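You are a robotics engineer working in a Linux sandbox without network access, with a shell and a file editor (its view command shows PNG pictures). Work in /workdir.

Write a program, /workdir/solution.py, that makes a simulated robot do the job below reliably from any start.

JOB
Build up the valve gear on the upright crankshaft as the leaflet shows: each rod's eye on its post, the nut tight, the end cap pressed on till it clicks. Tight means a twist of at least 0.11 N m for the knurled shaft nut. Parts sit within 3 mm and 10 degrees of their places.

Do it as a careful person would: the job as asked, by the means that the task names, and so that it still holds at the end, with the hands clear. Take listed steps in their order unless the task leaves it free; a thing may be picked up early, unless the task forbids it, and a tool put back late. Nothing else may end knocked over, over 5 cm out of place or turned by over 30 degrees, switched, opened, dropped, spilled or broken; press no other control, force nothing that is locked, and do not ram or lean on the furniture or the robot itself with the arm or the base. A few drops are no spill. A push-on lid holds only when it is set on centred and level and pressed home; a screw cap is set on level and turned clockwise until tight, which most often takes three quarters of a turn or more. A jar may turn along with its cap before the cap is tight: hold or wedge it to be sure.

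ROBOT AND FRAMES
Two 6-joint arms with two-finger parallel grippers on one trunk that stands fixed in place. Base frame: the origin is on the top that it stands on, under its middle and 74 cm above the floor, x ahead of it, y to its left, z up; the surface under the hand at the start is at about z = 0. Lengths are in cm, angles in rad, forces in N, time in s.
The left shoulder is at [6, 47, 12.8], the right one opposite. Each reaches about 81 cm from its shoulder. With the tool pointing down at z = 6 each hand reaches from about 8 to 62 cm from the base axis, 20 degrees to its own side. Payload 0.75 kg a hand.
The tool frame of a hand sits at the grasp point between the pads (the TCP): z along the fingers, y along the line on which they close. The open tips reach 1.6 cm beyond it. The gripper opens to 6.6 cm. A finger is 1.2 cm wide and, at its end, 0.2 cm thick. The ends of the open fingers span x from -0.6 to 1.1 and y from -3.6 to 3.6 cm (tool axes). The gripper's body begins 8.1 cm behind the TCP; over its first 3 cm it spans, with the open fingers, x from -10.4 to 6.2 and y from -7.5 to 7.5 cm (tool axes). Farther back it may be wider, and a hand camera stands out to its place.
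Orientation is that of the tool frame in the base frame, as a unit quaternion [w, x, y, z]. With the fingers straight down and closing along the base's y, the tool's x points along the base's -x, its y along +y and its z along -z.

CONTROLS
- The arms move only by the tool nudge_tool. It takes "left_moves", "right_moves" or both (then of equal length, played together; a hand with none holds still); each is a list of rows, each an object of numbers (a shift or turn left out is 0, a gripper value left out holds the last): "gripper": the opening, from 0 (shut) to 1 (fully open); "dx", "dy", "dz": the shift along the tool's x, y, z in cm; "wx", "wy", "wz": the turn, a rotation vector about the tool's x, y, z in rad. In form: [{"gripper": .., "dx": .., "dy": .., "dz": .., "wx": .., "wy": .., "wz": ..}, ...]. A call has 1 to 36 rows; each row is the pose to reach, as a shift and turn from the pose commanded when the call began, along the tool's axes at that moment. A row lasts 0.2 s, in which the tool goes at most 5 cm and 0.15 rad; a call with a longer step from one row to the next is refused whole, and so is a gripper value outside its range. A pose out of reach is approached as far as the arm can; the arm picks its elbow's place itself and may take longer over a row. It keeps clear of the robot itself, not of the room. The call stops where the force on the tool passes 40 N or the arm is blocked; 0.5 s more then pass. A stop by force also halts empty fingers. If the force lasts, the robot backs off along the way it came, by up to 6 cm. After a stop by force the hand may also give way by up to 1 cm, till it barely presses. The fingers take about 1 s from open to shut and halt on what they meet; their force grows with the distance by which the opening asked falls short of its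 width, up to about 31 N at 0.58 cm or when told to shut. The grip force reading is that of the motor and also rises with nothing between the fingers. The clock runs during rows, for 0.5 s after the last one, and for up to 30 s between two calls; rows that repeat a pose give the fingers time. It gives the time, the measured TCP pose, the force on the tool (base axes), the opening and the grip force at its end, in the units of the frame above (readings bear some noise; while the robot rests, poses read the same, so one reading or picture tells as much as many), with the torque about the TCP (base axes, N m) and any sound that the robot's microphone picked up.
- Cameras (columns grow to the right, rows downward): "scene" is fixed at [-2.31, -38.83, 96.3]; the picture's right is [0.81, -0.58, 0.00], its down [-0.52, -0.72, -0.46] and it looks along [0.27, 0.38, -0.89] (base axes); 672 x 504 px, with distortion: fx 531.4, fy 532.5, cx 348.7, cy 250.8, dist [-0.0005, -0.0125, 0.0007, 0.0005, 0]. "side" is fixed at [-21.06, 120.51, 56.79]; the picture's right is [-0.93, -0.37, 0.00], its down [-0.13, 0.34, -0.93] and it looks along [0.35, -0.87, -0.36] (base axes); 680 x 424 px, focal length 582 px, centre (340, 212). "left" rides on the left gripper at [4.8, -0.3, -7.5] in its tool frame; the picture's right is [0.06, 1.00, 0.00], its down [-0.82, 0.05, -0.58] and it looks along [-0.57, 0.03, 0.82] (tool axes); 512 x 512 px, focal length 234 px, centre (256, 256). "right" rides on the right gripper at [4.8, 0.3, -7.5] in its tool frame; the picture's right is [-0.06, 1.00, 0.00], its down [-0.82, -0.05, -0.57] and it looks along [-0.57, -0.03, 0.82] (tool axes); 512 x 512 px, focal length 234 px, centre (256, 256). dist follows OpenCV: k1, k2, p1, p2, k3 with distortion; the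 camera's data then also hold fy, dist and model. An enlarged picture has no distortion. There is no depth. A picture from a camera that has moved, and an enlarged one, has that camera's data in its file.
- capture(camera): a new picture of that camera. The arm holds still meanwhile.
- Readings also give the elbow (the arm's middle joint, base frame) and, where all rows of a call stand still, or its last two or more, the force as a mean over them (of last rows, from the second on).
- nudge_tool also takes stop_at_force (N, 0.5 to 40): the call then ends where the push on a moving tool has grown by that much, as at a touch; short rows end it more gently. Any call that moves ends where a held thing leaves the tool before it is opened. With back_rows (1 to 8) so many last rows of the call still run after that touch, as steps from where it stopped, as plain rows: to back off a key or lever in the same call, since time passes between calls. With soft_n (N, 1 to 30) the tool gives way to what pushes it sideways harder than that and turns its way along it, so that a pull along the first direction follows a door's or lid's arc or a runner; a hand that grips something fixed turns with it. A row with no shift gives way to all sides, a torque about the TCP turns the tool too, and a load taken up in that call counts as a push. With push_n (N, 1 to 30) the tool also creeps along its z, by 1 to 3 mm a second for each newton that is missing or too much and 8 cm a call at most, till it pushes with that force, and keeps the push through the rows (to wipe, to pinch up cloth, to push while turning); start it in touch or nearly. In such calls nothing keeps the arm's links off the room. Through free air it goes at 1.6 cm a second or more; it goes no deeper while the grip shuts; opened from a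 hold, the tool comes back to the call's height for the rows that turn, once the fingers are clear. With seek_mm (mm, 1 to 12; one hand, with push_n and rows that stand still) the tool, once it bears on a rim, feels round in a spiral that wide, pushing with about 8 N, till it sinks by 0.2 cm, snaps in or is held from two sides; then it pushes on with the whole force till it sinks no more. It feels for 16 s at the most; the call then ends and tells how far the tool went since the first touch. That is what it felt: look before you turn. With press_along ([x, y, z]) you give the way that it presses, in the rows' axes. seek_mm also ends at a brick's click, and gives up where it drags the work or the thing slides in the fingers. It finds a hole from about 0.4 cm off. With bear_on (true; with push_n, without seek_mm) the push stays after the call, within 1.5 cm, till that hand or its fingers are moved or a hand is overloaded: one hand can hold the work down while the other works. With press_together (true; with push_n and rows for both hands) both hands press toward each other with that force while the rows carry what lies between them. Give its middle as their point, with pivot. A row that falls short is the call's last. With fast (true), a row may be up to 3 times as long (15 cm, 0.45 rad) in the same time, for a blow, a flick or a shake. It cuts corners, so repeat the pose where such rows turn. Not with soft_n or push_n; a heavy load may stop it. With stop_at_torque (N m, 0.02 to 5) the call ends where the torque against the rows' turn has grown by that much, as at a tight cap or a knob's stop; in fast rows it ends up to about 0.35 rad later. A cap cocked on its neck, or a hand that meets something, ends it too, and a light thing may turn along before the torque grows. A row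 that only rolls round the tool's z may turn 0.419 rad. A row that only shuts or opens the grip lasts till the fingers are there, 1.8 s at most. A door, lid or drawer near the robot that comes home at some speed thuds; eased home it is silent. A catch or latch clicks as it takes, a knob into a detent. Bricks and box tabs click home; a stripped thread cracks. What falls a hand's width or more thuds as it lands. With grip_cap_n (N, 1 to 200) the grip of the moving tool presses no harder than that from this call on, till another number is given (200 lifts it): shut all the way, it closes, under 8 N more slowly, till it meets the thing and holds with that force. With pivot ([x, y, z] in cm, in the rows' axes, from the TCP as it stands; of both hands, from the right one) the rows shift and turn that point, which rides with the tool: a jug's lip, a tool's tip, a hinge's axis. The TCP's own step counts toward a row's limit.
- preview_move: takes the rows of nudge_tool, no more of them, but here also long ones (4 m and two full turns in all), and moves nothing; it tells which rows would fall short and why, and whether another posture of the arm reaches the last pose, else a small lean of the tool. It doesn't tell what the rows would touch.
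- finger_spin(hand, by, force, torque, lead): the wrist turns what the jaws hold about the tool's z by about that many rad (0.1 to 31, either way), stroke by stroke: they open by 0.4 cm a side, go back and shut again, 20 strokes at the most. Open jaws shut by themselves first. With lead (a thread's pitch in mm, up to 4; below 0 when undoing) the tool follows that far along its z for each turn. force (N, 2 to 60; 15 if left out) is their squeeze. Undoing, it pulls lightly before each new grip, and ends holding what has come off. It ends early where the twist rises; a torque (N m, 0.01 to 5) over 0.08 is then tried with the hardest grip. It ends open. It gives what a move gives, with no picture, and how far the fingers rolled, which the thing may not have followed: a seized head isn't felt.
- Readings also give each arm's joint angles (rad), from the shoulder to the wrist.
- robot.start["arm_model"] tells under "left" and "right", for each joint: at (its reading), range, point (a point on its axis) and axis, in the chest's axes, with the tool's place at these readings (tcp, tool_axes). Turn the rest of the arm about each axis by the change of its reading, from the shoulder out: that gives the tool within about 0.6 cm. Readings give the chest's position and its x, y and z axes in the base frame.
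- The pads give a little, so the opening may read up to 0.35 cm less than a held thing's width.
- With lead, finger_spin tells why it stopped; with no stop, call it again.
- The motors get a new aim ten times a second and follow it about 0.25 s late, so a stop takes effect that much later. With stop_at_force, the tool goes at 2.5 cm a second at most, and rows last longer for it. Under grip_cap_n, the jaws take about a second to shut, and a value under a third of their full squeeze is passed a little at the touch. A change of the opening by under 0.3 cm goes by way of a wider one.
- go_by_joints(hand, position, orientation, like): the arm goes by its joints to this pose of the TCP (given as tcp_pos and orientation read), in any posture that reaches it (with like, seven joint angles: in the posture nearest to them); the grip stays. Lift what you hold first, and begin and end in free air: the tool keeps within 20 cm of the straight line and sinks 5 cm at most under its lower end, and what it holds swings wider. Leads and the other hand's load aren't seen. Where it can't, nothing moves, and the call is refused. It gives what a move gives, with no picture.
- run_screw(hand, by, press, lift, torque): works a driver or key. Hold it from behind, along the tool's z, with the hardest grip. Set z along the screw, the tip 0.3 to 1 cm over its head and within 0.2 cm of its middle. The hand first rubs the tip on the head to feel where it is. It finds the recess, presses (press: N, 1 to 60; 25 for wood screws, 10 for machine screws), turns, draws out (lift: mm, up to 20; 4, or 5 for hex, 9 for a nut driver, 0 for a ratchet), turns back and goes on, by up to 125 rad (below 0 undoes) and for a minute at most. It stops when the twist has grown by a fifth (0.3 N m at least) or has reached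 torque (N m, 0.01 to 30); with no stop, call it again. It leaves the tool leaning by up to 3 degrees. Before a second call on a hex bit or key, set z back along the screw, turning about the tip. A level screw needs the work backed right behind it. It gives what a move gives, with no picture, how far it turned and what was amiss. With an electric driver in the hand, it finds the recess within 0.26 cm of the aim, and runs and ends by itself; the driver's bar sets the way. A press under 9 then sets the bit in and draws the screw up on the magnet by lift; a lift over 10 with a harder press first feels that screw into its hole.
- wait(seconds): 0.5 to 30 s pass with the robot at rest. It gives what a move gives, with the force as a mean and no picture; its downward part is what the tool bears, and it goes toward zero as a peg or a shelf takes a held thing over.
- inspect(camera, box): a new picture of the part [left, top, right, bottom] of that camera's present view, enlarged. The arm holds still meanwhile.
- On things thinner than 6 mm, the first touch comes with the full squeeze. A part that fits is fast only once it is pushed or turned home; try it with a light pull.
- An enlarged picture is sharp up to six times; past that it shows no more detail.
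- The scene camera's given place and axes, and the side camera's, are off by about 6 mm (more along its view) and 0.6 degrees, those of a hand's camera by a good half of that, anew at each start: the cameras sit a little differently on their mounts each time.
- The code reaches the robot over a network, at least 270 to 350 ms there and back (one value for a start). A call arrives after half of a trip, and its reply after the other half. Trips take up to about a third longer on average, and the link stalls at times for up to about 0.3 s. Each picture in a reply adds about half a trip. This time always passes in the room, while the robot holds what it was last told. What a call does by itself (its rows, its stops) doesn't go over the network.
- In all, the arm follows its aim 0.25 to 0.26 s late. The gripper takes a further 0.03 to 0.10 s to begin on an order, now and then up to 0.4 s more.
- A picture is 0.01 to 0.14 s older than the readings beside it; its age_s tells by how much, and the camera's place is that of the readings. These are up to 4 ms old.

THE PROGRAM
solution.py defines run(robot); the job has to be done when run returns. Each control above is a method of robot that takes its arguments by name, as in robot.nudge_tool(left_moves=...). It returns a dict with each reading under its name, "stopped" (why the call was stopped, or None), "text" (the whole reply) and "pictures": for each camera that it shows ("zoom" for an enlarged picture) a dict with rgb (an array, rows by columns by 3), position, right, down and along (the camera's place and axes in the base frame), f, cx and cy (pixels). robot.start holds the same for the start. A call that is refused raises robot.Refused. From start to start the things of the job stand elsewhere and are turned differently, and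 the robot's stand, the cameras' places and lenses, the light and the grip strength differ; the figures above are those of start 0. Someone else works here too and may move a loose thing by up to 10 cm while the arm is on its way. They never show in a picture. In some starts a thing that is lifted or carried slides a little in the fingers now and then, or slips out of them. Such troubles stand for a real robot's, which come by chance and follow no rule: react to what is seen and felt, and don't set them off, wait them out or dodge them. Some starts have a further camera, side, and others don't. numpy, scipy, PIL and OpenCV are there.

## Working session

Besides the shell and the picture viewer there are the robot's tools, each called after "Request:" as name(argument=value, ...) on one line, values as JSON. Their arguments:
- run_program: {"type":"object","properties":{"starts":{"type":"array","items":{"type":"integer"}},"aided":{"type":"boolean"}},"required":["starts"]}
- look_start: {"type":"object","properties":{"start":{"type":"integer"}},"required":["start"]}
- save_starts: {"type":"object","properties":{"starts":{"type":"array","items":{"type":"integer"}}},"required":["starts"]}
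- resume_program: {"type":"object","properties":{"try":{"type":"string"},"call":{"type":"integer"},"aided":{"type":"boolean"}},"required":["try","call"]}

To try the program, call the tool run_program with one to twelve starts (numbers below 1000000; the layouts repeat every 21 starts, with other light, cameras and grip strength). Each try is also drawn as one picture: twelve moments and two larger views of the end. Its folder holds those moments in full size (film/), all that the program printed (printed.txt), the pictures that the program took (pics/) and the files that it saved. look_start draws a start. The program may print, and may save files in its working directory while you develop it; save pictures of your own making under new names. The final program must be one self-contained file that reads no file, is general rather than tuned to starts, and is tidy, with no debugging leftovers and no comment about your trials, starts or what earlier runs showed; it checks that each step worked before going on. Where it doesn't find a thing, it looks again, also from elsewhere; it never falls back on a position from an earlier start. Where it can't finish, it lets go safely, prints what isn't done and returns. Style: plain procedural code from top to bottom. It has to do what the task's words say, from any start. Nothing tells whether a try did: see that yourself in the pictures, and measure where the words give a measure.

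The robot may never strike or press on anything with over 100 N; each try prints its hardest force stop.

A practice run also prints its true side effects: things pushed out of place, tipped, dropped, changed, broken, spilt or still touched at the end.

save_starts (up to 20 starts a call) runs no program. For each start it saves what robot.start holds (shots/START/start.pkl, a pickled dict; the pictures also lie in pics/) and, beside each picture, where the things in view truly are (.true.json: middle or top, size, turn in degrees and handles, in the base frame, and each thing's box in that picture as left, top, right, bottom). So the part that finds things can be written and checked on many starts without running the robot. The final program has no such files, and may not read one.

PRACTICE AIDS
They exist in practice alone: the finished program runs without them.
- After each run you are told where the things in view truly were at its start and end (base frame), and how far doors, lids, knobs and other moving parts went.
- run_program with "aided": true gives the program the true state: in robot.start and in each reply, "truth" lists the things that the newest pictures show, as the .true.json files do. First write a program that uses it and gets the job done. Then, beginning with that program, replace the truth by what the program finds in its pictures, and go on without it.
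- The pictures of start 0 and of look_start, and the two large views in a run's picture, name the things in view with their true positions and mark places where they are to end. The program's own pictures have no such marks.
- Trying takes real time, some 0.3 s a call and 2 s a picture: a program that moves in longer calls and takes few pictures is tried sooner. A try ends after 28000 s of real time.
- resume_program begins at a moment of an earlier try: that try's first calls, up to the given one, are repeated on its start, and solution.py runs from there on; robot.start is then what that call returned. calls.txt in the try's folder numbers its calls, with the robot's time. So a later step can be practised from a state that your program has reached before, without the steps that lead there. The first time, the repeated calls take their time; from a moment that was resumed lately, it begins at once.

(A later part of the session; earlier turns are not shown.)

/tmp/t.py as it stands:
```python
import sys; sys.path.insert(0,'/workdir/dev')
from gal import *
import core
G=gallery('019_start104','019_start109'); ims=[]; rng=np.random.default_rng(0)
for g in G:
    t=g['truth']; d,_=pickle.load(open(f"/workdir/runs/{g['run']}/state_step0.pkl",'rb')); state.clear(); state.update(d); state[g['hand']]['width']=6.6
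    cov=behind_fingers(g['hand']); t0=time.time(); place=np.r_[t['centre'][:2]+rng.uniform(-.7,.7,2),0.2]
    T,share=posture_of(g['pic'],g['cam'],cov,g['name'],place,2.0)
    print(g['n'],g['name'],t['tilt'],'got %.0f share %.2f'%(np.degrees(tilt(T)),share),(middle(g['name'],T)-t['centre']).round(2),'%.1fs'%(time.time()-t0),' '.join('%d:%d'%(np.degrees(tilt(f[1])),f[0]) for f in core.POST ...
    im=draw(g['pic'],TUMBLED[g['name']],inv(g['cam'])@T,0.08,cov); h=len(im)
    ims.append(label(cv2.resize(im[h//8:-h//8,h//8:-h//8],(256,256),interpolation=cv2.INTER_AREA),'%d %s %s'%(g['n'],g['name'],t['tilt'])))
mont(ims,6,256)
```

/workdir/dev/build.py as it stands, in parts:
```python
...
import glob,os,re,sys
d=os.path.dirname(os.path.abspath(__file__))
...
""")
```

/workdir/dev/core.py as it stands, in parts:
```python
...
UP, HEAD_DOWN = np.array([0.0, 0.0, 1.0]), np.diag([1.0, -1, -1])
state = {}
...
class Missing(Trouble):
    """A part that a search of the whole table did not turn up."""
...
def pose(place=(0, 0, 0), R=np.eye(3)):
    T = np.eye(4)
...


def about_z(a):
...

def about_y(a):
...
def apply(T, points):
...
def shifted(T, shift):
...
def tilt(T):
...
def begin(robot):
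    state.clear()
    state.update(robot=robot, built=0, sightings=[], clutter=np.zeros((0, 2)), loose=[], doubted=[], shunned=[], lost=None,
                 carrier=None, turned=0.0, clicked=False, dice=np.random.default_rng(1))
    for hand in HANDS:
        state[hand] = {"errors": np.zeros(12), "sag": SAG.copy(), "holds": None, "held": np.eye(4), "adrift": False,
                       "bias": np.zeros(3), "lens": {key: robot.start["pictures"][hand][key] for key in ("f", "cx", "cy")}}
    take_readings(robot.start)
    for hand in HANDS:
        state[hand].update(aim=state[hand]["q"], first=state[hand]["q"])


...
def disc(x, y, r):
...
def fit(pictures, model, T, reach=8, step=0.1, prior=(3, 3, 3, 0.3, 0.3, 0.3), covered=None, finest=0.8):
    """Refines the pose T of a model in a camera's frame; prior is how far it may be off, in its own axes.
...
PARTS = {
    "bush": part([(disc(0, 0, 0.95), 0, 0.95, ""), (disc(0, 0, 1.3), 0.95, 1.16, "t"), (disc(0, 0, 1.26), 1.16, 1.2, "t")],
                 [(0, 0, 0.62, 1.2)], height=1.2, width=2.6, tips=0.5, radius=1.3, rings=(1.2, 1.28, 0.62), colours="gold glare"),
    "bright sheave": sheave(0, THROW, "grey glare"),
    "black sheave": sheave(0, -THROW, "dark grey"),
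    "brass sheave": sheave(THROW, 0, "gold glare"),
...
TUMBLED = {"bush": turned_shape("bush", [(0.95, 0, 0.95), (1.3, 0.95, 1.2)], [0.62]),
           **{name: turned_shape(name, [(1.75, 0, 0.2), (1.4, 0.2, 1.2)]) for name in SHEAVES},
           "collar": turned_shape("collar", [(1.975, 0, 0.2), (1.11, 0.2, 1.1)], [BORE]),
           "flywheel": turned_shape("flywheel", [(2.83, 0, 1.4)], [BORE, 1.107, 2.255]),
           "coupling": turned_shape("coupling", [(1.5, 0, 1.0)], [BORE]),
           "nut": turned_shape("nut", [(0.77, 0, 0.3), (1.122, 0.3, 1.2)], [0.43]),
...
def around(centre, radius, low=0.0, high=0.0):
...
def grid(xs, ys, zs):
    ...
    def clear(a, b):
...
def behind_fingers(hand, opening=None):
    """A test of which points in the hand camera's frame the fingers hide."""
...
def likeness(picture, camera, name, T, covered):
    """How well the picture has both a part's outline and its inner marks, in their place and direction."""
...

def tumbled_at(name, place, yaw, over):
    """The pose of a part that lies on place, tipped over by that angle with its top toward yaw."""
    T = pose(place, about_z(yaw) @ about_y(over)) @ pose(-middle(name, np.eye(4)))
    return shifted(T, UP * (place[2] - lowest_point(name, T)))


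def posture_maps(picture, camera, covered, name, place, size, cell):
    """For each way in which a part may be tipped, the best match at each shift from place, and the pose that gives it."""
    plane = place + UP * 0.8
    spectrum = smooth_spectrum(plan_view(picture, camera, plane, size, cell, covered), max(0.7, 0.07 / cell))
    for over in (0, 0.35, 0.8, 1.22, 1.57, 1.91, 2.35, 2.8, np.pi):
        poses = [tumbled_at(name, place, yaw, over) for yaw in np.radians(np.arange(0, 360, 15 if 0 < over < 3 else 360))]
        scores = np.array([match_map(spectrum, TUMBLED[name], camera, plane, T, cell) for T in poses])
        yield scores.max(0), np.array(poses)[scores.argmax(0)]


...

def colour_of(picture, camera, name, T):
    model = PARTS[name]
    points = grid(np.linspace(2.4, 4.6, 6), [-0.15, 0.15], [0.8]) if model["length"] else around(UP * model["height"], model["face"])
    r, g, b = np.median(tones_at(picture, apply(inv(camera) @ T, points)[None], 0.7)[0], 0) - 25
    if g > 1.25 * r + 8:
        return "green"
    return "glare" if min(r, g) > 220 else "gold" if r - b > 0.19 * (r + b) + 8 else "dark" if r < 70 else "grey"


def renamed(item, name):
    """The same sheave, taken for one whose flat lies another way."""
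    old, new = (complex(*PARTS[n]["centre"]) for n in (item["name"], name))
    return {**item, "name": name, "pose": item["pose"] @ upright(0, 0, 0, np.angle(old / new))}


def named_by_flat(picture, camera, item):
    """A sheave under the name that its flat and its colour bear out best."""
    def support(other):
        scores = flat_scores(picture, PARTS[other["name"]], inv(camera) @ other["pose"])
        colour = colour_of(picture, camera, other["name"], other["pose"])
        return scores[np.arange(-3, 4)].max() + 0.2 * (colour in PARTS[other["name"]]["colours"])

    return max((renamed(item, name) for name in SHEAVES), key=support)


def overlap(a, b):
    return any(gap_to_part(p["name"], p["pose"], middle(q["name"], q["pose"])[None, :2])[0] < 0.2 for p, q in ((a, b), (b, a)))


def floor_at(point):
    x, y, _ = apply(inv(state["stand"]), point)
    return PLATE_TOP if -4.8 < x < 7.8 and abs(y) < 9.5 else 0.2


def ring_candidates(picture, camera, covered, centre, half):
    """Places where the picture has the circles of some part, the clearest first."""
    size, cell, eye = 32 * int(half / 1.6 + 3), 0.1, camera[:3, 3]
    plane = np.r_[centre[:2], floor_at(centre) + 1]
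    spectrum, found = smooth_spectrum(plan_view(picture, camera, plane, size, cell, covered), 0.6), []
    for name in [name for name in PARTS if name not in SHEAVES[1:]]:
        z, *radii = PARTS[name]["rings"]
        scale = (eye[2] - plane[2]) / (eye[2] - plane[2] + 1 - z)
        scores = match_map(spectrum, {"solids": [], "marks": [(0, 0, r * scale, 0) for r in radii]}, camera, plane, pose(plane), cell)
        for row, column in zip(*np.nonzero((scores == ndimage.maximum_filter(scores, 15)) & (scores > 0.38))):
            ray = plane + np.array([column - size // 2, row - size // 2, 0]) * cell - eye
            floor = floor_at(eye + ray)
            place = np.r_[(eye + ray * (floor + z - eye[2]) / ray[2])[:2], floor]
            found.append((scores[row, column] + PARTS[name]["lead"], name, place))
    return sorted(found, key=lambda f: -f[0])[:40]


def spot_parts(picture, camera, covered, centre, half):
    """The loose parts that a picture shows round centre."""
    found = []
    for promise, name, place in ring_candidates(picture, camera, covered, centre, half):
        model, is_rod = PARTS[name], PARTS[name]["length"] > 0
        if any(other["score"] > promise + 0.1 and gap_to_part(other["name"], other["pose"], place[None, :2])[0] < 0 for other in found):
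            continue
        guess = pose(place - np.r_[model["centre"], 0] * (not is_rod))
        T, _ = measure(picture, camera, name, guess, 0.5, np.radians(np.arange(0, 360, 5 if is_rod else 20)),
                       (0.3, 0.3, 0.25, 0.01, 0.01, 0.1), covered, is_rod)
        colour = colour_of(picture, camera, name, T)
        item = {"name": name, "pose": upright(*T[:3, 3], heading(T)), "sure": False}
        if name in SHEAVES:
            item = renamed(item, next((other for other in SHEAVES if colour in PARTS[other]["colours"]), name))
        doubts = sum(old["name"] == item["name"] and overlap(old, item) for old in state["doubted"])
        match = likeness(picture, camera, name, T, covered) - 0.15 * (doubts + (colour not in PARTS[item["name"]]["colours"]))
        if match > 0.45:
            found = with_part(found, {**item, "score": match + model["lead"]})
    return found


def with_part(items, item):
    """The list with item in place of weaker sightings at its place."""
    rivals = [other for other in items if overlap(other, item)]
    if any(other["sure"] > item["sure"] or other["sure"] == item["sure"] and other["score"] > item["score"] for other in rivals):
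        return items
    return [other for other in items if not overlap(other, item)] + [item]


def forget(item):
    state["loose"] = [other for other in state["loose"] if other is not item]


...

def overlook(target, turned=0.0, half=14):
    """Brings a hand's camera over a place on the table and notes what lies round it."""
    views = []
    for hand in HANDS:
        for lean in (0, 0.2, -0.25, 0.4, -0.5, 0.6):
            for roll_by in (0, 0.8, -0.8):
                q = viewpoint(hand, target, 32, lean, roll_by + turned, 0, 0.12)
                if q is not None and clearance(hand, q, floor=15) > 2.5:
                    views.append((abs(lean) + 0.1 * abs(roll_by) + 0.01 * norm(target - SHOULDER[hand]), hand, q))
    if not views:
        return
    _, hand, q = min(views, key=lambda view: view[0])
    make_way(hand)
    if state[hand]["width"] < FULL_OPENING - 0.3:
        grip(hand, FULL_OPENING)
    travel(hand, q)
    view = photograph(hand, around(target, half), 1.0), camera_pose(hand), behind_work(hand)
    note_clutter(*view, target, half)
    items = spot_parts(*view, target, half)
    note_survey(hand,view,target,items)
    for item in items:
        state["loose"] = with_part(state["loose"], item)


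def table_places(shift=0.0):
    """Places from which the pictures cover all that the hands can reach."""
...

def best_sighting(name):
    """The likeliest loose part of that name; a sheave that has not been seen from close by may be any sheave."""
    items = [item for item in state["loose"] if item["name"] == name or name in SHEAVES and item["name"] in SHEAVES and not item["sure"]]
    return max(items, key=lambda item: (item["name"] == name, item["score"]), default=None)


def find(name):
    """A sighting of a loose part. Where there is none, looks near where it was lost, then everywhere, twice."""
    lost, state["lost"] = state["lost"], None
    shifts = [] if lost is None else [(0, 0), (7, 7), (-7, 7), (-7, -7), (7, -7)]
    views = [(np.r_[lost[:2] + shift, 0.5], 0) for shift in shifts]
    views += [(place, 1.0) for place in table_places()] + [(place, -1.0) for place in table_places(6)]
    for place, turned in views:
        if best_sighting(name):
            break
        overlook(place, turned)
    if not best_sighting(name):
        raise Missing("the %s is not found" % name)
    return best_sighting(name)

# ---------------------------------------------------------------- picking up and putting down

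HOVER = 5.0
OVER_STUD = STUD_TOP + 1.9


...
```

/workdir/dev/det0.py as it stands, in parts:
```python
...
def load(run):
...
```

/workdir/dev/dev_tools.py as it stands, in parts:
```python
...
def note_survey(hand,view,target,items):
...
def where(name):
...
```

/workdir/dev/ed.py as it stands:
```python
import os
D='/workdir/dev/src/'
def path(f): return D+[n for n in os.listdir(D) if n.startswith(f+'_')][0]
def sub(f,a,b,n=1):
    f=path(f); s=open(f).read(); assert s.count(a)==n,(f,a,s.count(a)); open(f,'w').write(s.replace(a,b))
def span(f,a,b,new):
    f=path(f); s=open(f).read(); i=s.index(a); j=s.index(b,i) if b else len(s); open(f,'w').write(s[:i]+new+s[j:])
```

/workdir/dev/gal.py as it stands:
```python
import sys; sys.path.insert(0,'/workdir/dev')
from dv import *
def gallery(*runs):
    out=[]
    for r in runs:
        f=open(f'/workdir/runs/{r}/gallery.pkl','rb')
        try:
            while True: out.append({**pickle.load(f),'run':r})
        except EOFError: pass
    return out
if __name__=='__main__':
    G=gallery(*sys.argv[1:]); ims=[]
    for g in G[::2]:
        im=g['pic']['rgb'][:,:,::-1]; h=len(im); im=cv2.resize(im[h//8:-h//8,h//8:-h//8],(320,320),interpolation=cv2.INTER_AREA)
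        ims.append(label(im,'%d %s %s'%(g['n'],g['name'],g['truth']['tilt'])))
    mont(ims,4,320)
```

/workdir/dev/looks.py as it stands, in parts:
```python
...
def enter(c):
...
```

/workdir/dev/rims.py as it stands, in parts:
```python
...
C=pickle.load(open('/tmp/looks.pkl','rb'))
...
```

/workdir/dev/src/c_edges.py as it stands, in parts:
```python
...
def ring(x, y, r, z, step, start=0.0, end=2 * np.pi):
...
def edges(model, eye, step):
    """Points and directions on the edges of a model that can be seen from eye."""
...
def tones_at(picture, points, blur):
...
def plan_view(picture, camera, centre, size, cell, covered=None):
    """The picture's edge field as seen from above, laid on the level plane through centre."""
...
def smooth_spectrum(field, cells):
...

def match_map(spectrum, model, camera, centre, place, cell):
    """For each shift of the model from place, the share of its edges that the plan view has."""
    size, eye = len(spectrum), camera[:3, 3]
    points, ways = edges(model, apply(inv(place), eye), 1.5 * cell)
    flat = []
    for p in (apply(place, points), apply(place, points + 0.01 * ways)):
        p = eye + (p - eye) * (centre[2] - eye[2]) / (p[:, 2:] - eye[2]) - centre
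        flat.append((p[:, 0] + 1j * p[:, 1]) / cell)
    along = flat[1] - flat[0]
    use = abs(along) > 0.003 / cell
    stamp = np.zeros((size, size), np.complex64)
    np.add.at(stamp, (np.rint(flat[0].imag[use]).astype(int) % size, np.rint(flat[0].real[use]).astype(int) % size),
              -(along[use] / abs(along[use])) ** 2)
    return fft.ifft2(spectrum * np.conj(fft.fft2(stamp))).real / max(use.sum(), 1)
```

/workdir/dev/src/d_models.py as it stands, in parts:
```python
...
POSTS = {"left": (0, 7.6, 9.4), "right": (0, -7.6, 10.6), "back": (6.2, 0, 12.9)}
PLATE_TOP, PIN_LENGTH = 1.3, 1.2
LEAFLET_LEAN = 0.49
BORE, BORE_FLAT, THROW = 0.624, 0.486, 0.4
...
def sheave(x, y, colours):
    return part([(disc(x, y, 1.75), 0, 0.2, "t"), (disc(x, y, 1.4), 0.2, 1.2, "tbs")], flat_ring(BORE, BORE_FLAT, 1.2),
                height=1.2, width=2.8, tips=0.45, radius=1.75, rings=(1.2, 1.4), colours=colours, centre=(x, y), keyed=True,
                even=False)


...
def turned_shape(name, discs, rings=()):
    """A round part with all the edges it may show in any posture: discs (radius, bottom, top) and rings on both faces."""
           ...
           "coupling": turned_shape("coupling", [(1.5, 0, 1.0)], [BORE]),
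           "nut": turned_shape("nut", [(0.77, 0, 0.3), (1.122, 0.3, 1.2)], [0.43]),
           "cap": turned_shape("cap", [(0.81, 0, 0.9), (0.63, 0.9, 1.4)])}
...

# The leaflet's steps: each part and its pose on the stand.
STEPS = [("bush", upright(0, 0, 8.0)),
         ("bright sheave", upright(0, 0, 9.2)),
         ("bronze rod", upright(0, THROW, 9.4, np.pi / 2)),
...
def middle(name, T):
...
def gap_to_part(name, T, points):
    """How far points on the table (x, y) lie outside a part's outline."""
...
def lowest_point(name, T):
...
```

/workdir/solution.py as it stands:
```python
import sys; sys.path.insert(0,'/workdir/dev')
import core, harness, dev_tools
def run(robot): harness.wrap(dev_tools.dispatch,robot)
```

View /tmp/a.png

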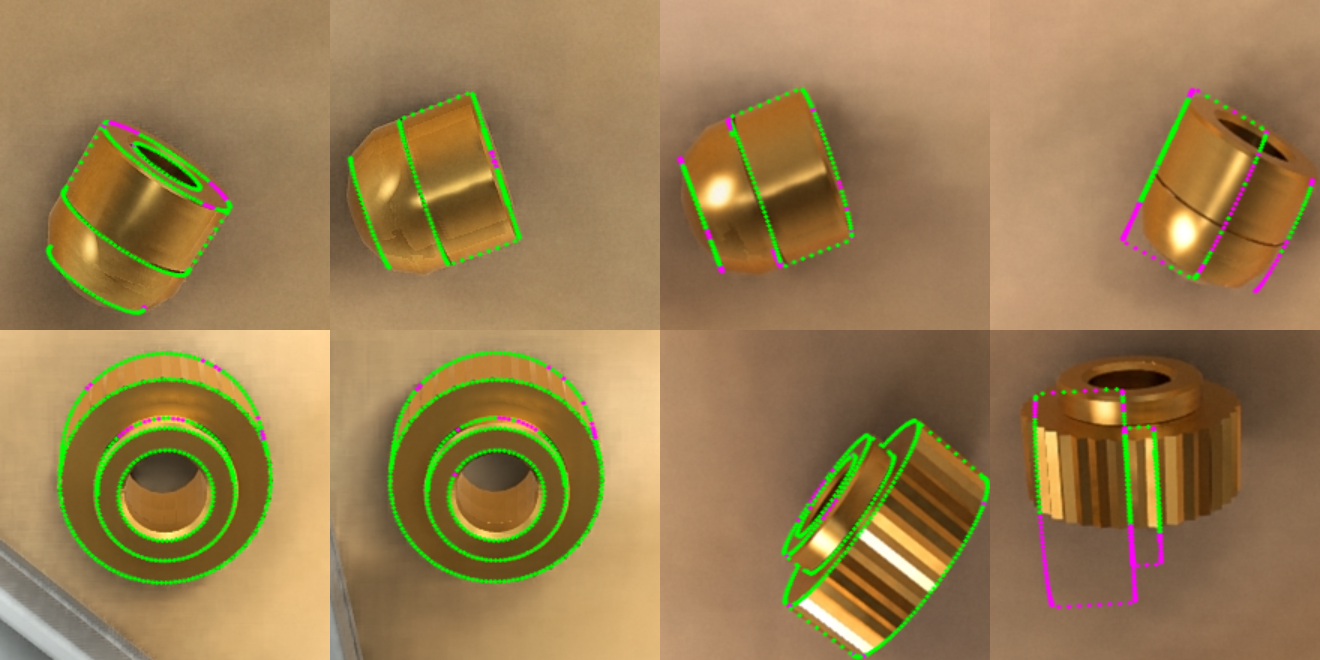

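```bash
cd /workdir; python3 - <<'E'
import sys; sys.path.insert(0,'dev')
from ed import *
span('c','def match_map(',None,'''def stamp(model, camera, centre, place, size, cell):
    """The edge field that a model at place would give in a plan view, with its centre in the first cell."""
    eye = camera[:3, 3]
    points, ways = edges(model, apply(inv(place), eye), 0.6 * cell)
    flat = []
    for p in (apply(place, points), apply(place, points + 0.01 * ways)):
        p = eye + (p - eye) * (centre[2] - eye[2]) / (p[:, 2:] - eye[2]) - centre
        flat.append((p[:, 0] + 1j * p[:, 1]) / cell)
    along = flat[1] - flat[0]
    at, along = (a[abs(along) > 0.003 / cell] for a in (flat[0], along))
    field = np.zeros((size, size), np.complex64)
    field[np.rint(at.imag).astype(int) % size, np.rint(at.real).astype(int) % size] = -(along / abs(along)) ** 2
    return field


def match_map(spectrum, model, camera, centre, place, cell):
    """For each shift of the model from place, the share of its edges that the plan view has."""
    field = stamp(model, camera, centre, place, len(spectrum), cell)
    return fft.ifft2(spectrum * np.conj(fft.fft2(field))).real / max(np.count_nonzero(field), 1)

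''')
span('d','''           "nut": turned_shape(''','''

# The leaflet's steps''','''           "nut": turned_shape("nut", [(0.73, 0, 0.3), (1.122, 0.3, 1.2)], [0.46]),
           "cap": turned_shape("cap", [(0.81, 0, 0.83), (0.63, 0.83, 1.44)])}
TUMBLED["cap"]["marks"].append((0, 0, 0.42, 0))''')
span('g','def posture_maps(','def colour_of(','''def evidence_maps(picture, camera, covered, name, place, size, cell, overs):
    """For a part tipped by each of these angles: at each shift from place, how much of the picture's edges it can explain,
    and in which pose."""
    plane = place + UP * 0.8
    spectrum = smooth_spectrum(plan_view(picture, camera, plane, size, cell, covered), max(0.7, 0.07 / cell))
    for over in overs:
        poses = np.array([tumbled_at(name, place, yaw, over) for yaw in np.radians(np.arange(0, 360, 15 if 0 < over < 3 else 360))])
        fields = [stamp(TUMBLED[name], camera, plane, T, size, cell) for T in poses]
        scores = np.array([fft.ifft2(spectrum * np.conj(fft.fft2(field))).real - 0.2 * np.count_nonzero(field) for field in fields])
        yield scores.max(0) * cell, poses, scores.argmax(0)


def posture_of(picture, camera, covered, name, place, span):
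    """Searches round a place on the table for a part in any posture; returns its pose and the share of its edges seen.
    Of the postures that fit, the one that explains the most edges is taken."""
    model, size = TUMBLED[name], 128
    cell = 2.1 * (span + PARTS[name]["radius"] + 0.4) / size
    ticks, found = (np.arange(size) - size // 2) * cell, []
    near, scale = np.hypot(*np.meshgrid(ticks, ticks)) <= span, picture["f"] / norm(camera[:3, 3] - place)
    for scores, poses, best in evidence_maps(picture, camera, covered, name, place, size, cell, TIPS):
        row, column = np.unravel_index(np.where(near, scores, -np.inf).argmax(), scores.shape)
        T = inv(camera) @ shifted(poses[best[row, column]], (ticks[column], ticks[row], 0))
        T = camera @ fit([picture], model, T, np.clip(0.15 * scale, 4, 14), 0.08, (0.3, 0.3, 0.3, 0.15, 0.15, 0.01), covered)[0]
        centre = middle(name, T)
        field = stamp(model, camera, centre, T, 160, 0.05)
        view = fft.ifft2(smooth_spectrum(plan_view(picture, camera, centre, 160, 0.05, covered), 0.5))
        shares = (fft.ifftshift(view) * np.conj(field)).real[field != 0]
        found.append(((shares - 0.25).sum(), T, shares.mean()))
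    POSTURES[:] = found
    return max(found, key=lambda f: f[0])[1:]
POSTURES=[]
TIPS = (0, 0.35, 0.8, 1.22, 1.57, 1.91, 2.35, 2.8, np.pi)


''')
E
python3 dev/build.py; python3 /tmp/t.py; python3 dev/det3.py runs/012_start{0,4,10,12,14,18} runs/014_start{0,10}
```

```text
75 bush 180 got 179 share 0.84 [ 0.31 -0.11  0.02] 0.8s 3:163 14:143 46:101 68:48 94:23 107:47 138:103 161:191 178:277
77 bush 180 got 179 share 0.82 [ 0.32 -0.13  0.  ] 0.7s 5:164 19:120 48:93 69:87 93:22 107:62 146:99 163:168 178:269
183 flywheel 15 got 16 share 0.88 [ 0.12 -0.19 -0.07] 0.7s 6:287 15:692 37:146 69:74 89:-55 110:71 142:148 164:691 174:292
186 flywheel 15 got 16 share 0.85 [ 0.32 -0.09 -0.02] 0.7s 15:664 15:660 41:118 70:50 90:-134 109:40 138:118 164:659 164:663
248 cap 90 got 87 share 0.68 [ 0.5   0.02 -0.39] 0.5s 8:58 22:63 51:43 73:22 87:95 105:35 133:63 167:47 171:33
250 cap 90 got 26 share 0.50 [ 0.12 -0.07  0.56] 0.5s 12:46 26:63 51:49 67:50 74:39 106:35 135:53 160:36 171:50
350 coupling 134 got 45 share 0.71 [ 0.32 -0.13  0.02] 0.5s 15:47 17:63 45:154 66:39 84:12 114:29 134:154 163:67 164:66
353 coupling 134 got 45 share 0.74 [ 0.32 -0.16 -0.01] 0.5s 14:64 19:99 45:183 70:41 84:27 110:52 134:182 160:98 167:72
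376 nut 180 got 179 share 0.80 [ 0.38 -0.11  0.04] 0.5s 0:157 14:107 40:108 68:79 86:3 111:95 138:138 177:235 178:238
378 nut 180 got 179 share 0.78 [ 0.34 -0.11  0.  ] 0.5s 0:146 25:131 44:98 65:71 91:16 101:28 138:110 179:227 179:227
85 bush 0 got 2 share 0.94 [-0.42 -0.27 -0.22] 0.6s 1:231 3:224 39:203 67:57 99:-8 119:47 139:135 161:125 177:110
88 bush 0 got 3 share 0.95 [-0.37 -0.26 -0.25] 0.5s 3:227 4:223 35:208 65:56 96:-7 110:11 140:127 161:131 179:90
113 bright sheave 180 got 179 share 0.86 [-0.39 -0.17 -0.18] 0.6s 1:115 9:121 42:53 74:14 89:-43 103:-10 137:141 172:133 178:186
116 bright sheave 180 got 178 share 0.84 [-0.37 -0.23 -0.09] 0.6s 3:116 18:118 42:84 61:35 91:-7 113:51 139:130 178:171 178:173
152 black sheave 0 got 1 share 0.79 [-0.31 -0.01 -0.17] 0.6s 0:256 16:209 43:96 63:79 90:7 110:20 147:157 172:170 173:172
155 black sheave 0 got 0 share 0.83 [-0.25 -0.14 -0.22] 0.6s 0:279 0:268 46:127 68:67 89:-19 113:41 139:125 160:137 162:132
180 collar 0 got 1 share 0.76 [ 0.01 -0.14 -0.13] 0.7s 0:302 0:301 42:66 69:-9 89:-7 112:29 145:209 174:227 178:215
183 collar 0 got 1 share 0.78 [-0.01 -0.27 -0.15] 0.7s 0:321 0:321 41:71 74:10 93:-23 112:49 141:217 178:228 176:215
212 brass sheave 180 got 179 share 0.88 [-0.29 -0.18 -0.29] 0.6s 1:10 26:109 38:112 65:33 89:0 109:5 141:169 179:185 179:181
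215 brass sheave 180 got 179 share 0.89 [-0.26 -0.15 -0.35] 0.6s 7:48 23:96 43:83 64:35 91:-89 109:29 135:124 173:155 178:191
245 flywheel 180 got 179 share 0.92 [-0.16 -0.1   0.09] 0.7s 0:707 18:265 47:18 69:-14 89:-88 110:-13 134:70 161:267 179:719
248 flywheel 180 got 0 share 0.91 [-0.16 -0.16 -0.03] 0.5s 0:700 17:306 42:108 70:-18 90:-94 113:29 137:126 161:303 179:697
276 coupling 180 got 180 share 0.82 [ 0.07 -0.2   0.04] 0.4s 0:216 13:143 24:139 70:11 88:14 116:45 156:148 167:144 179:217
279 coupling 180 got 180 share 0.79 [ 0.14 -0.15  0.07] 0.5s 0:203 0:201 41:80 68:35 80:11 114:52 146:158 166:144 179:205
308 nut 90 got 130 share 0.34 [0.07 0.14 0.2 ] 0.5s 7:19 19:13 53:15 73:30 89:22 107:28 129:39 154:33 177:36
310 nut 90 got 89 share 0.61 [-0.27 -0.03 -0.13] 0.4s 5:61 24:40 53:45 68:51 89:115 101:15 135:64 158:65 173:66
336 cap 90 got 135 share 0.46 [-0.69 -0.2   0.69] 0.4s 9:42 21:50 43:51 70:48 94:36 108:39 134:52 159:35 176:39
338 cap 90 got 87 share 0.59 [-0.36 -0.27 -0.36] 0.6s 7:58 21:64 53:40 72:50 86:74 111:43 133:48 158:40 170:28
012_start0 22s bush:0.89 bright:0.78 bronze:0.67 black :0.85 bronze:0.84 collar:0.94 brass :0.73 green :0.78 collar:0.92 flywhe:1.15 coupli:0.82 nut:0.94 cap:0.75 | extra []
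012_start4 20s bush:0.90 bright:0.86 bronze:0.86 black :0.67 bronze:0.85 collar:0.95 brass :0.76 green :0.81 collar:0.88 flywhe:1.14 coupli:0.83 nut:0.92 cap:0.72 | extra []
012_start10 14s bush:0.91 bright:0.88 bronze:0.84 black :0.82 bronze:0.88 collar:0.90 brass :0.77@ green :0.80 collar:0.89 flywhe:0.88 coupli:0.83 nut:0.93 cap:0.70 | extra [('cap', 0.42, array([ 28., -18.]))]
012_start12 14s bush:0.92 bright:0.73 bronze:0.88 black :0.81@ bronze:0.82 collar:0.91 brass :0.74 green :0.68 collar:0.88 flywhe:1.08 coupli:0.78 nut:0.83 cap:0.76 | extra []
012_start14 18s bush:0.91 bright:0.82 bronze:0.82 black :WRONG bright sheave0.68@ bronze:0.84 collar:0.97 brass :0.62 green :0.86 collar:0.92 flywhe:1.17 coupli:0.58@ nut:0.93 cap:0.71 | extra []
012_start18 17s bush:0.92 bright:0.71 bronze:0.69 black :0.75@ bronze:0.89 collar:0.92 brass :WRONG bright sheave0.80@ green :0.79 collar:0.93 flywhe:1.16 coupli:0.85 nut:0.93 cap:0.54 | extra []
014_start0 20s bush:0.89 bright:0.76 bronze:0.67 black :0.84 bronze:0.83 collar:0.92 brass :0.73 green :0.77 collar:0.91 flywhe:1.17 coupli:0.79 nut:0.95 cap:0.75 | extra []
014_start10 15s bush:0.90 bright:0.88 bronze:0.84 black :0.84 bronze:0.87 collar:0.88 brass :0.77@ green :0.79 collar:0.89 flywhe:0.90 coupli:0.83 nut:0.94 cap:0.69 | extra []
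```

```bash
cd /workdir; python3 - <<'E'
import sys; sys.path.insert(0,'dev')
from ed import *
span('d','''           "cap": turned_shape(''','''

# The leaflet's steps''','''           "cap": {"solids": [(disc(0, 0, 0.81), 0, 0.83, "tbs"), (disc(0, 0, 0.78), 0.83, 1.2, "s"), (disc(0, 0, 0.63), 1.2, 1.44, "t")],
                   "marks": [(0, 0, 0.42, 0)]}}
TUMBLED["nut"]["marks"] += list(zip(*np.split(around((0, 0, 0), 1.125, 0.35, 1.15), 2)))''')
sub('g','found.append(((shares - 0.25).sum(), T, shares.mean()))','found.append(((shares - 0.25).sum(), T, shares.mean(), len(shares)))')
sub('g','return max(found, key=lambda f: f[0])[1:]\nPOST','return max(found, key=lambda f: f[0])[1:3]\nPOST')
E
python3 dev/build.py
cat > /tmp/t4.py <<'E'
import sys; sys.path.insert(0,'/workdir/dev')
from gal import *
import core
from rims import C,enter
G=gallery('019_start104','019_start109'); rng=np.random.default_rng(0); R=[]
names=sys.argv[1:]
for g in G:
    if names and g['name'] not in names: continue
    t=g['truth']; d,_=pickle.load(open(f"/workdir/runs/{g['run']}/state_step0.pkl",'rb')); state.clear(); state.update(d); state[g['hand']]['width']=6.6
    for rep in range(3 if g['name'] in('cap','nut') else 1):
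        posture_of(g['pic'],g['cam'],behind_fingers(g['hand']),g['name'],np.r_[t['centre'][:2]+rng.uniform(-.7,.7,2),0.2],2.0)
        R.append((g['name'],g['n'],t['tilt'],[(np.degrees(tilt(f[1])),f[2],f[3]) for f in core.POSTURES]))
for c in C[::2]:
    if PARTS[c['name']]['length'] or names and c['name'] not in names: continue
    h,cam,cov=enter(c); posture_of(c['pic'],cam,cov,c['name'],np.r_[middle(c['name'],c['item']['pose'])[:2]+rng.uniform(-.7,.7,2),0.2],2.0)
    R.append((c['name'],(c['run'][-7:],c['n']),0,[(np.degrees(tilt(f[1])),f[2],f[3]) for f in core.POSTURES]))
pickle.dump(R,open('/tmp/post.pkl','wb'))
E
cat > /tmp/t5.py <<'E'
import pickle,numpy as np
R=pickle.load(open('/tmp/post.pkl','rb')); print(len(R))
for base in (0.15,0.25,0.35,0.45):
  for bonus in (1,1.3):
    bad=[]
    for name,n,t,F in R:
        st=lambda a:a<8 or a>172 or abs(a-{'bush':70}.get(name,109 if 'sheave' in name else 90))<8
        a=max(F,key=lambda f:(f[1]-base)*f[2]*(bonus if st(f[0]) else 1))[0]
        e=abs(a-t) if name not in('flywheel','coupling') else min(abs(a-t),abs(180-a-t))
        if e>12: bad.append('%s %s %d>%d'%(name,n,t,a))
    print(base,bonus,len(bad),bad[:14])
E
time python3 /tmp/t4.py; python3 /tmp/t5.py
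```

```text
Traceback (most recent call last):
  File "/tmp/t4.py", line 2, in <module>
    from gal import *
  File "/workdir/dev/gal.py", line 2, in <module>
    from dv import *
  File "/workdir/dev/dv.py", line 2, in <module>
    from core import *
  File "/workdir/dev/core.py", line 628, in <module>
    TUMBLED["nut"]["marks"] += list(zip(*np.split(around((0, 0, 0), 1.125, 0.35, 1.15), 2)))
                                                  ^^^^^^
NameError: name 'around' is not defined. Did you mean: 'round'?

real	0m0.645s
user	0m0.737s
sys	0m0.084s
Traceback (most recent call last):
  File "/tmp/t5.py", line 2, in <module>
    R=pickle.load(open('/tmp/post.pkl','rb')); print(len(R))
                  ~~~~^^^^^^^^^^^^^^^^^^^^^^
FileNotFoundError: [Errno 2] No such file or directory: '/tmp/post.pkl'
```

```bash
cd /workdir; python3 - <<'E'
import sys; sys.path.insert(0,'dev')
from ed import *
sub('d','''TUMBLED["nut"]["marks"] += list(zip(*np.split(around((0, 0, 0), 1.125, 0.35, 1.15), 2)))''','''TUMBLED["nut"]["marks"] += [(p, p + 0.8 * UP) for p in ring(0, 0, 1.125, 0.35, 0.5)[0]]''')
E
python3 dev/build.py; time python3 /tmp/t4.py; python3 /tmp/t5.py
```

```text
Still running in the background as job /tmp/bash_jobs.1000/ae8f74335a93 (pid 6846).
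```

```bash
ps aux --sort=-%cpu | head -4; free -m; cat /tmp/bash_jobs.1000/ae8f74335a93/std*
```

```text
USER       PID %CPU %MEM    VSZ   RSS TTY      STAT START   TIME COMMAND
agent     7024 27.7  0.0   7112  2212 ?        R    19:35   0:00 ps aux --sort=-%cpu
root        51  2.7  0.0      0     0 ?        R    08:44  18:10 [kswapd0]
               total        used        free      shared  buff/cache   available
Mem:            3984        3896          87          13          42          87
Swap:              0           0           0
```

```bash
kill -- -$(cat /tmp/bash_jobs.1000/ae8f74335a93/pid); sleep 2; cd /workdir; sed -i "s/    h,cam,cov=enter(c); posture_of(c\['pic'\]/    h,cam,cov=enter(c); posture_of(dict(c['pic'])/" /tmp/t4.py; time timeout 500 python3 /tmp/t4.py; python3 /tmp/t5.py
```

```text
249
0.15 1 9 ['cap 250 90>133', 'cap 250 90>131', 'cap 250 90>134', 'cap 336 90>136', 'cap 336 90>139', 'cap 338 90>112', 'cap 338 90>112', 'cap 338 90>112', "brass sheave ('start11', 150) 0>16"]
0.15 1.3 5 ['cap 250 90>133', 'cap 250 90>172', 'cap 250 90>134', 'cap 336 90>6', "nut ('start13', 423) 0>177"]
0.25 1 9 ['cap 250 90>133', 'cap 250 90>67', 'cap 250 90>134', 'cap 336 90>69', 'cap 336 90>69', 'cap 338 90>112', 'cap 338 90>112', 'cap 338 90>112', "brass sheave ('start11', 150) 0>16"]
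0.25 1.3 4 ['cap 250 90>133', 'cap 250 90>172', 'cap 250 90>134', 'cap 336 90>69']
0.35 1 6 ['cap 250 90>67', 'cap 250 90>67', 'cap 250 90>67', 'cap 336 90>69', 'cap 336 90>69', "brass sheave ('start11', 150) 0>16"]
0.35 1.3 6 ['cap 250 90>67', 'cap 250 90>67', 'cap 250 90>67', 'cap 336 90>69', 'cap 336 90>69', "brass sheave ('start11', 150) 0>16"]
0.45 1 9 ['cap 250 90>67', 'cap 250 90>67', 'cap 250 90>67', 'cap 336 90>69', 'cap 336 90>69', "collar ('_start2', 235) 0>142", "bright sheave ('_start7', 83) 0>179", "brass sheave ('start11', 150) 0>16", "bright sheave ('start13', 89) 0>172"]
0.45 1.3 8 ['cap 250 90>67', 'cap 250 90>67', 'cap 250 90>67', 'cap 336 90>69', 'cap 336 90>69', "bright sheave ('_start7', 83) 0>179", "brass sheave ('start11', 150) 0>16", "bright sheave ('start13', 89) 0>172"]
real	3m13.585s
user	4m24.417s
sys	0m3.461s
```

```bash
cd /workdir; python3 - <<'E'
import sys; sys.path.insert(0,'dev')
from ed import *
# ---- models
sub('d','''rings=(1.2, 1.4), colours=colours, centre=(x, y), keyed=True,
                even=False)''','''rings=(1.2, 1.4), colours=colours, face=1.15, centre=(x, y),
                keyed=True, even=False)''')
sub('d','''PLATE_TOP, PIN_LENGTH = 1.3, 1.2
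''','''PLATE_TOP, RIM_TOP, PIN_LENGTH = 1.3, 1.3, 1.2
''')
# ---- survey
span('g','def tumbled_at(','def renamed(','''def colour_of(picture, camera, name, T):
    model = PARTS[name]
    points = around((*model["centre"], 0.7 * model["height"]), model["face"])
    points = grid(np.linspace(2.4, 4.6, 6), [-0.15, 0.15], [0.8]) if model["length"] else points
    r, g, b = np.median(tones_at(picture, apply(inv(camera) @ T, points)[None], 0.7)[0], 0) - 25
    if g > 1.25 * r + 8:
        return "green"
    return "glare" if min(r, g) > 220 else "gold" if r - b > 0.19 * (r + b) + 8 else "dark" if r < 70 else "grey"


def has_own_colour(picture, camera, name, T):
    return colour_of(picture, camera, name, T) in PARTS[name]["colours"]


def tumbled_at(name, place, yaw, over):
    """The pose of a part that lies on place, tipped over by that angle with its top toward yaw."""
    T = pose(place, about_z(yaw) @ about_y(over)) @ pose(-middle(name, np.eye(4)))
    return shifted(T, UP * (place[2] - lowest_point(name, T)))


def posture_maps(picture, camera, covered, name, place, size, cell):
    """For each angle by which a part may be tipped: the poses tried and, at each shift from place, the best one's
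    number and the length of the picture's edges that it explains."""
    plane = place + UP * 0.8
    spectrum = smooth_spectrum(plan_view(picture, camera, plane, size, cell, covered), max(0.7, 0.07 / cell))
    for over in (0, 0.35, 0.8, 1.22, 1.57, 1.91, 2.35, 2.8, np.pi):
        poses = [tumbled_at(name, place, yaw, over) for yaw in np.radians(np.arange(0, 360, 15 if 0 < over < 3 else 360))]
        fields = [stamp(TUMBLED[name], camera, plane, T, size, cell) for T in poses]
        scores = np.array([fft.ifft2(spectrum * np.conj(fft.fft2(field))).real - 0.2 * np.count_nonzero(field) for field in fields])
        yield poses, scores.argmax(0), scores.max(0) * cell


def right_way_round(picture, camera, name, T):
    """Of the two poses that give the same outline: the flywheel is alike on both faces, the coupling has pins on its top."""
    other = T @ pose(UP * PARTS[name]["height"], HEAD_DOWN)
    if name == "coupling":
        facing, away = sorted((T, other), key=lambda T: -T[:3, 2] @ (camera[:3, 3] - middle(name, T)))
        r, _, b = tones_at(picture, apply(inv(camera) @ facing, ring(0, 0, 1.225, 1.0, 0.05)[0])[None], 1.4)[0].T
        warmth = np.log(r / b)
        return facing if np.percentile(warmth, 96) - np.median(warmth) > 0.15 else away
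    return other if name == "flywheel" and T[2, 2] < 0 else T


def posture_of(picture, camera, covered, name, place, span):
    """Searches round a place on the table for a round part in any posture; returns its pose and the share of its edges seen.
    The posture that explains the most edges is taken, with a bias toward those in which a part can rest by itself."""
    model, size = TUMBLED[name], 128
    cell = 2.1 * (span + PARTS[name]["radius"] + 0.4) / size
    ticks, found = (np.arange(size) - size // 2) * cell, []
    near, scale = np.hypot(*np.meshgrid(ticks, ticks)) <= span, picture["f"] / norm(camera[:3, 3] - place)
    for poses, best, scores in posture_maps(picture, camera, covered, name, place, size, cell):
        row, column = np.unravel_index(np.where(near, scores, -np.inf).argmax(), scores.shape)
        T = inv(camera) @ shifted(poses[best[row, column]], (ticks[column], ticks[row], 0))
        T = camera @ fit([picture], model, T, np.clip(0.15 * scale, 4, 14), 0.08, (0.3, 0.3, 0.3, 0.15, 0.15, 0.01), covered)[0]
        field = stamp(model, camera, middle(name, T), T, 160, 0.05)
        view = fft.ifft2(smooth_spectrum(plan_view(picture, camera, middle(name, T), 160, 0.05, covered), 0.5))
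        shares = (fft.ifftshift(view) * np.conj(field)).real[field != 0]
        found.append(((shares - 0.3).sum() * (1.25 if abs(np.sin(2 * tilt(T))) < 0.25 else 1), T, shares.mean()))
    _, T, share = max(found, key=lambda f: f[0])
    return right_way_round(picture, camera, name, T), share


''')
sub('g','''        colour = colour_of(picture, camera, other["name"], other["pose"])
        return scores[np.arange(-3, 4)].max() + 0.2 * (colour in PARTS[other["name"]]["colours"])
''','''        return scores[np.arange(-3, 4)].max() + 0.2 * has_own_colour(picture, camera, other["name"], other["pose"])
''')
sub('g','''def floor_at(point):
    x, y, _ = apply(inv(state["stand"]), point)
    return PLATE_TOP if -4.8 < x < 7.8 and abs(y) < 9.5 else 0.2
''','''def floor_under(point):
    """The point below on the stand's plate, or else between the heights of the table and a tray's floor."""
    x, y, _ = apply(inv(state["stand"]), point)
    return np.r_[point[:2], PLATE_TOP if -4.8 < x < 7.8 and abs(y) < 9.5 else 0.2]
''')
sub('g','''    plane = np.r_[centre[:2], floor_at(centre) + 1]
''','''    plane = floor_under(centre) + UP
''')
sub('g','''floor = floor_at(eye + ray)''','''floor = floor_under(eye + ray)[2]''')
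sub('g','''        doubts = sum(old["name"] == item["name"] and overlap(old, item) for old in state["doubted"])
        match = likeness(picture, camera, name, T, covered) - 0.15 * (doubts + (colour not in PARTS[item["name"]]["colours"]))
''','''        match = likeness(picture, camera, name, T, covered) - 0.15 * (doubts(item) + (colour not in PARTS[item["name"]]["colours"]))
''')
sub('g','''def spot_parts(''','''def doubts(item):
    """How often such a sighting has led to nothing."""
    return sum(old["name"] == item["name"] and overlap(old, item) for old in state["doubted"])


def spot_parts(''')
sub('g','''def with_part(''','''def spot_tumbled(picture, camera, covered, centre, half, name):
    """Things round centre, other than the known parts, that may be this round part in some posture."""
    size, cell, found = 32 * int(half / 1.6 + 2), 0.1, []
    scores = np.max([scores for _, _, scores in posture_maps(picture, camera, covered, name, floor_under(centre), size, cell)], 0)
    rows, columns = np.nonzero((scores == ndimage.maximum_filter(scores, 21)) & (scores > 0.8))
    places = (np.c_[columns, rows] - size // 2)[np.argsort(-scores[rows, columns])] * cell + centre[:2]
    for other in state["loose"]:
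        if other["score"] > 0.55:
            places = places[gap_to_part(other["name"], other["pose"], places) > 0]
    for place in places[:6]:
        T, share = posture_of(picture, camera, covered, name, floor_under(np.r_[place, 0]), 0.8)
        item = {"name": name, "pose": T, "sure": False}
        score = share - 0.15 * (doubts(item) + (not has_own_colour(picture, camera, name, T)))
        print('hunch',name,place,'%.2f %.2f %.2f'%(share,score,tilt(T)))
        if score > 0.42:
            found.append({**item, "score": score - 0.3})
    return found


def with_part(''')
sub('g','''    state["loose"] = [other for other in state["loose"] if other is not item]
''','''    for kind in ("loose", "hunches"):
        state[kind] = [other for other in state[kind] if other is not item]
''')
sub('g','''def overlook(target, turned=0.0, half=14):
    """Brings a hand's camera over a place on the table and notes what lies round it."""''','''def rims_beside(picture, camera, covered, name, T):
    """Points on the long, sharp, straight edges beside a round part: the rims of trays and of the stand's plate."""
    size, cell, centre, turns = 260, 0.05, np.r_[middle(name, T)[:2], RIM_TOP], np.radians(np.arange(180))
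    field = plan_view(picture, camera, centre, size, cell, covered)
    rows, columns = np.nonzero(abs(field) > 0.15)
    at, value = columns + 1j * rows - size // 2 * (1 + 1j), field[rows, columns]
    keep = abs(at) * cell > PARTS[name]["radius"]
    at, value = at[keep], value[keep]
    agreeing = [(value * np.exp(-2j * a)).real > 0.95 * abs(value) for a in turns]
    turned = [at[use] * np.exp(-1j * a) for a, use in zip(turns, agreeing)]
    lengths = np.array([np.bincount(np.rint(p.real).astype(int) + size, abs(value[use]) * cell, 2 * size)
                        for p, use in zip(turned, agreeing)], float)
    lengths -= ndimage.uniform_filter1d(lengths, 9, axis=1)
    points = np.zeros(0)
    for i, j in zip(*np.nonzero((lengths == ndimage.maximum_filter(lengths, (15, 5))) & (lengths > 1.2))):
        if abs(j - size) * cell > PARTS[name]["radius"] - 0.1:
            ends = np.percentile(turned[i].imag[abs(turned[i].real - (j - size)) < 1], [2, 98])
            points = np.r_[points, (j - size + 1j * np.arange(*ends, 3)) * np.exp(1j * turns[i]) * cell]
    return np.c_[points.real, points.imag, np.zeros(len(points))] + centre


def overlook(target, turned=0.0, sought=None, half=14):
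    """Brings a hand's camera over a place on the table and notes what lies round it, a sought part in any posture."""''')
sub('g','''    note_survey(hand,view,target,items)
''','''    if sought in TUMBLED and not any(item["name"] == sought for item in items):
        state["hunches"] += spot_tumbled(*view, target, half, sought)
    note_survey(hand,view,target,items+state["hunches"])
''')
span('g','def best_sighting(',None,'''def best_sighting(name):
    """The likeliest loose part of that name; a sheave that has not been seen from close by may be any sheave."""
    items = [item for item in state["loose"] + state["hunches"]
             if item["name"] == name or name in SHEAVES and item["name"] in SHEAVES and not item["sure"]]
    return max(items, key=lambda item: (item["name"] == name, item["score"]), default=None)


def search_from(place):
    """Plans the search for a part that has gone from place: round there first, then everywhere, twice."""
    near = [(np.r_[place[:2] + shift, 0.5], 0) for shift in ((0, 0), (8, 8), (-8, 8), (-8, -8), (8, -8))]
    rounds = [(spot, turned) for turned, shift in ((1.0, 0), (-1.0, 6))
              for spot in sorted(table_places(shift), key=lambda spot: norm(spot - place))]
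    state["views"], state["mishap"] = near + rounds, True


def find(name):
    """A sighting of a loose part; where there is none, goes on with the search."""
    if not state["views"] and not best_sighting(name):
        search_from(state["stand"][:3, 3])
    while not best_sighting(name):
        if len(state["views"]) == 1:
            raise Missing("the %s is not found within reach" % name)
        overlook(*state["views"].pop(0), name)
    return best_sighting(name)
''')
sub('b','''loose=[], doubted=[], shunned=[], lost=None,
                 carrier=None, turned=0.0, clicked=False, dice=np.random.default_rng(1))''','''loose=[], hunches=[], doubted=[], shunned=[],
                 views=[], mishap=False, carrier=None, turned=0.0, clicked=False, dice=np.random.default_rng(1))''')
E
sed -n 1,5p dev/src/h_handle.py; grep -n "lost" dev/src/*.py
```

```text
# ---------------------------------------------------------------- picking up and putting down

HOVER = 5.0
OVER_STUD = STUD_TOP + 1.9
dev/src/h_handle.py:143:        state["lost"] = centre
dev/src/h_handle.py:255:    state["lost"] = spot[:3, 3]
dev/src/j_assemble.py:142:    state["lost"] = seat[:3, 3]
dev/src/k_main.py:14:            state["lost"], state["carrier"], arm["holds"] = held_pose(hand)[:3, 3], hand, None
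dev/src/k_main.py:15:            print('LOST',name,state['lost'],arm['width'],where(name))
dev/src/k_main.py:67:    state[hand]["holds"], state["lost"] = name, None
dev/src/k_main.py:89:    T = look_on_shaft(hand, index) if hand and near_shaft(state["lost"], 6) else None
dev/src/k_main.py:104:    state.update(lost=None, carrier=None)
```

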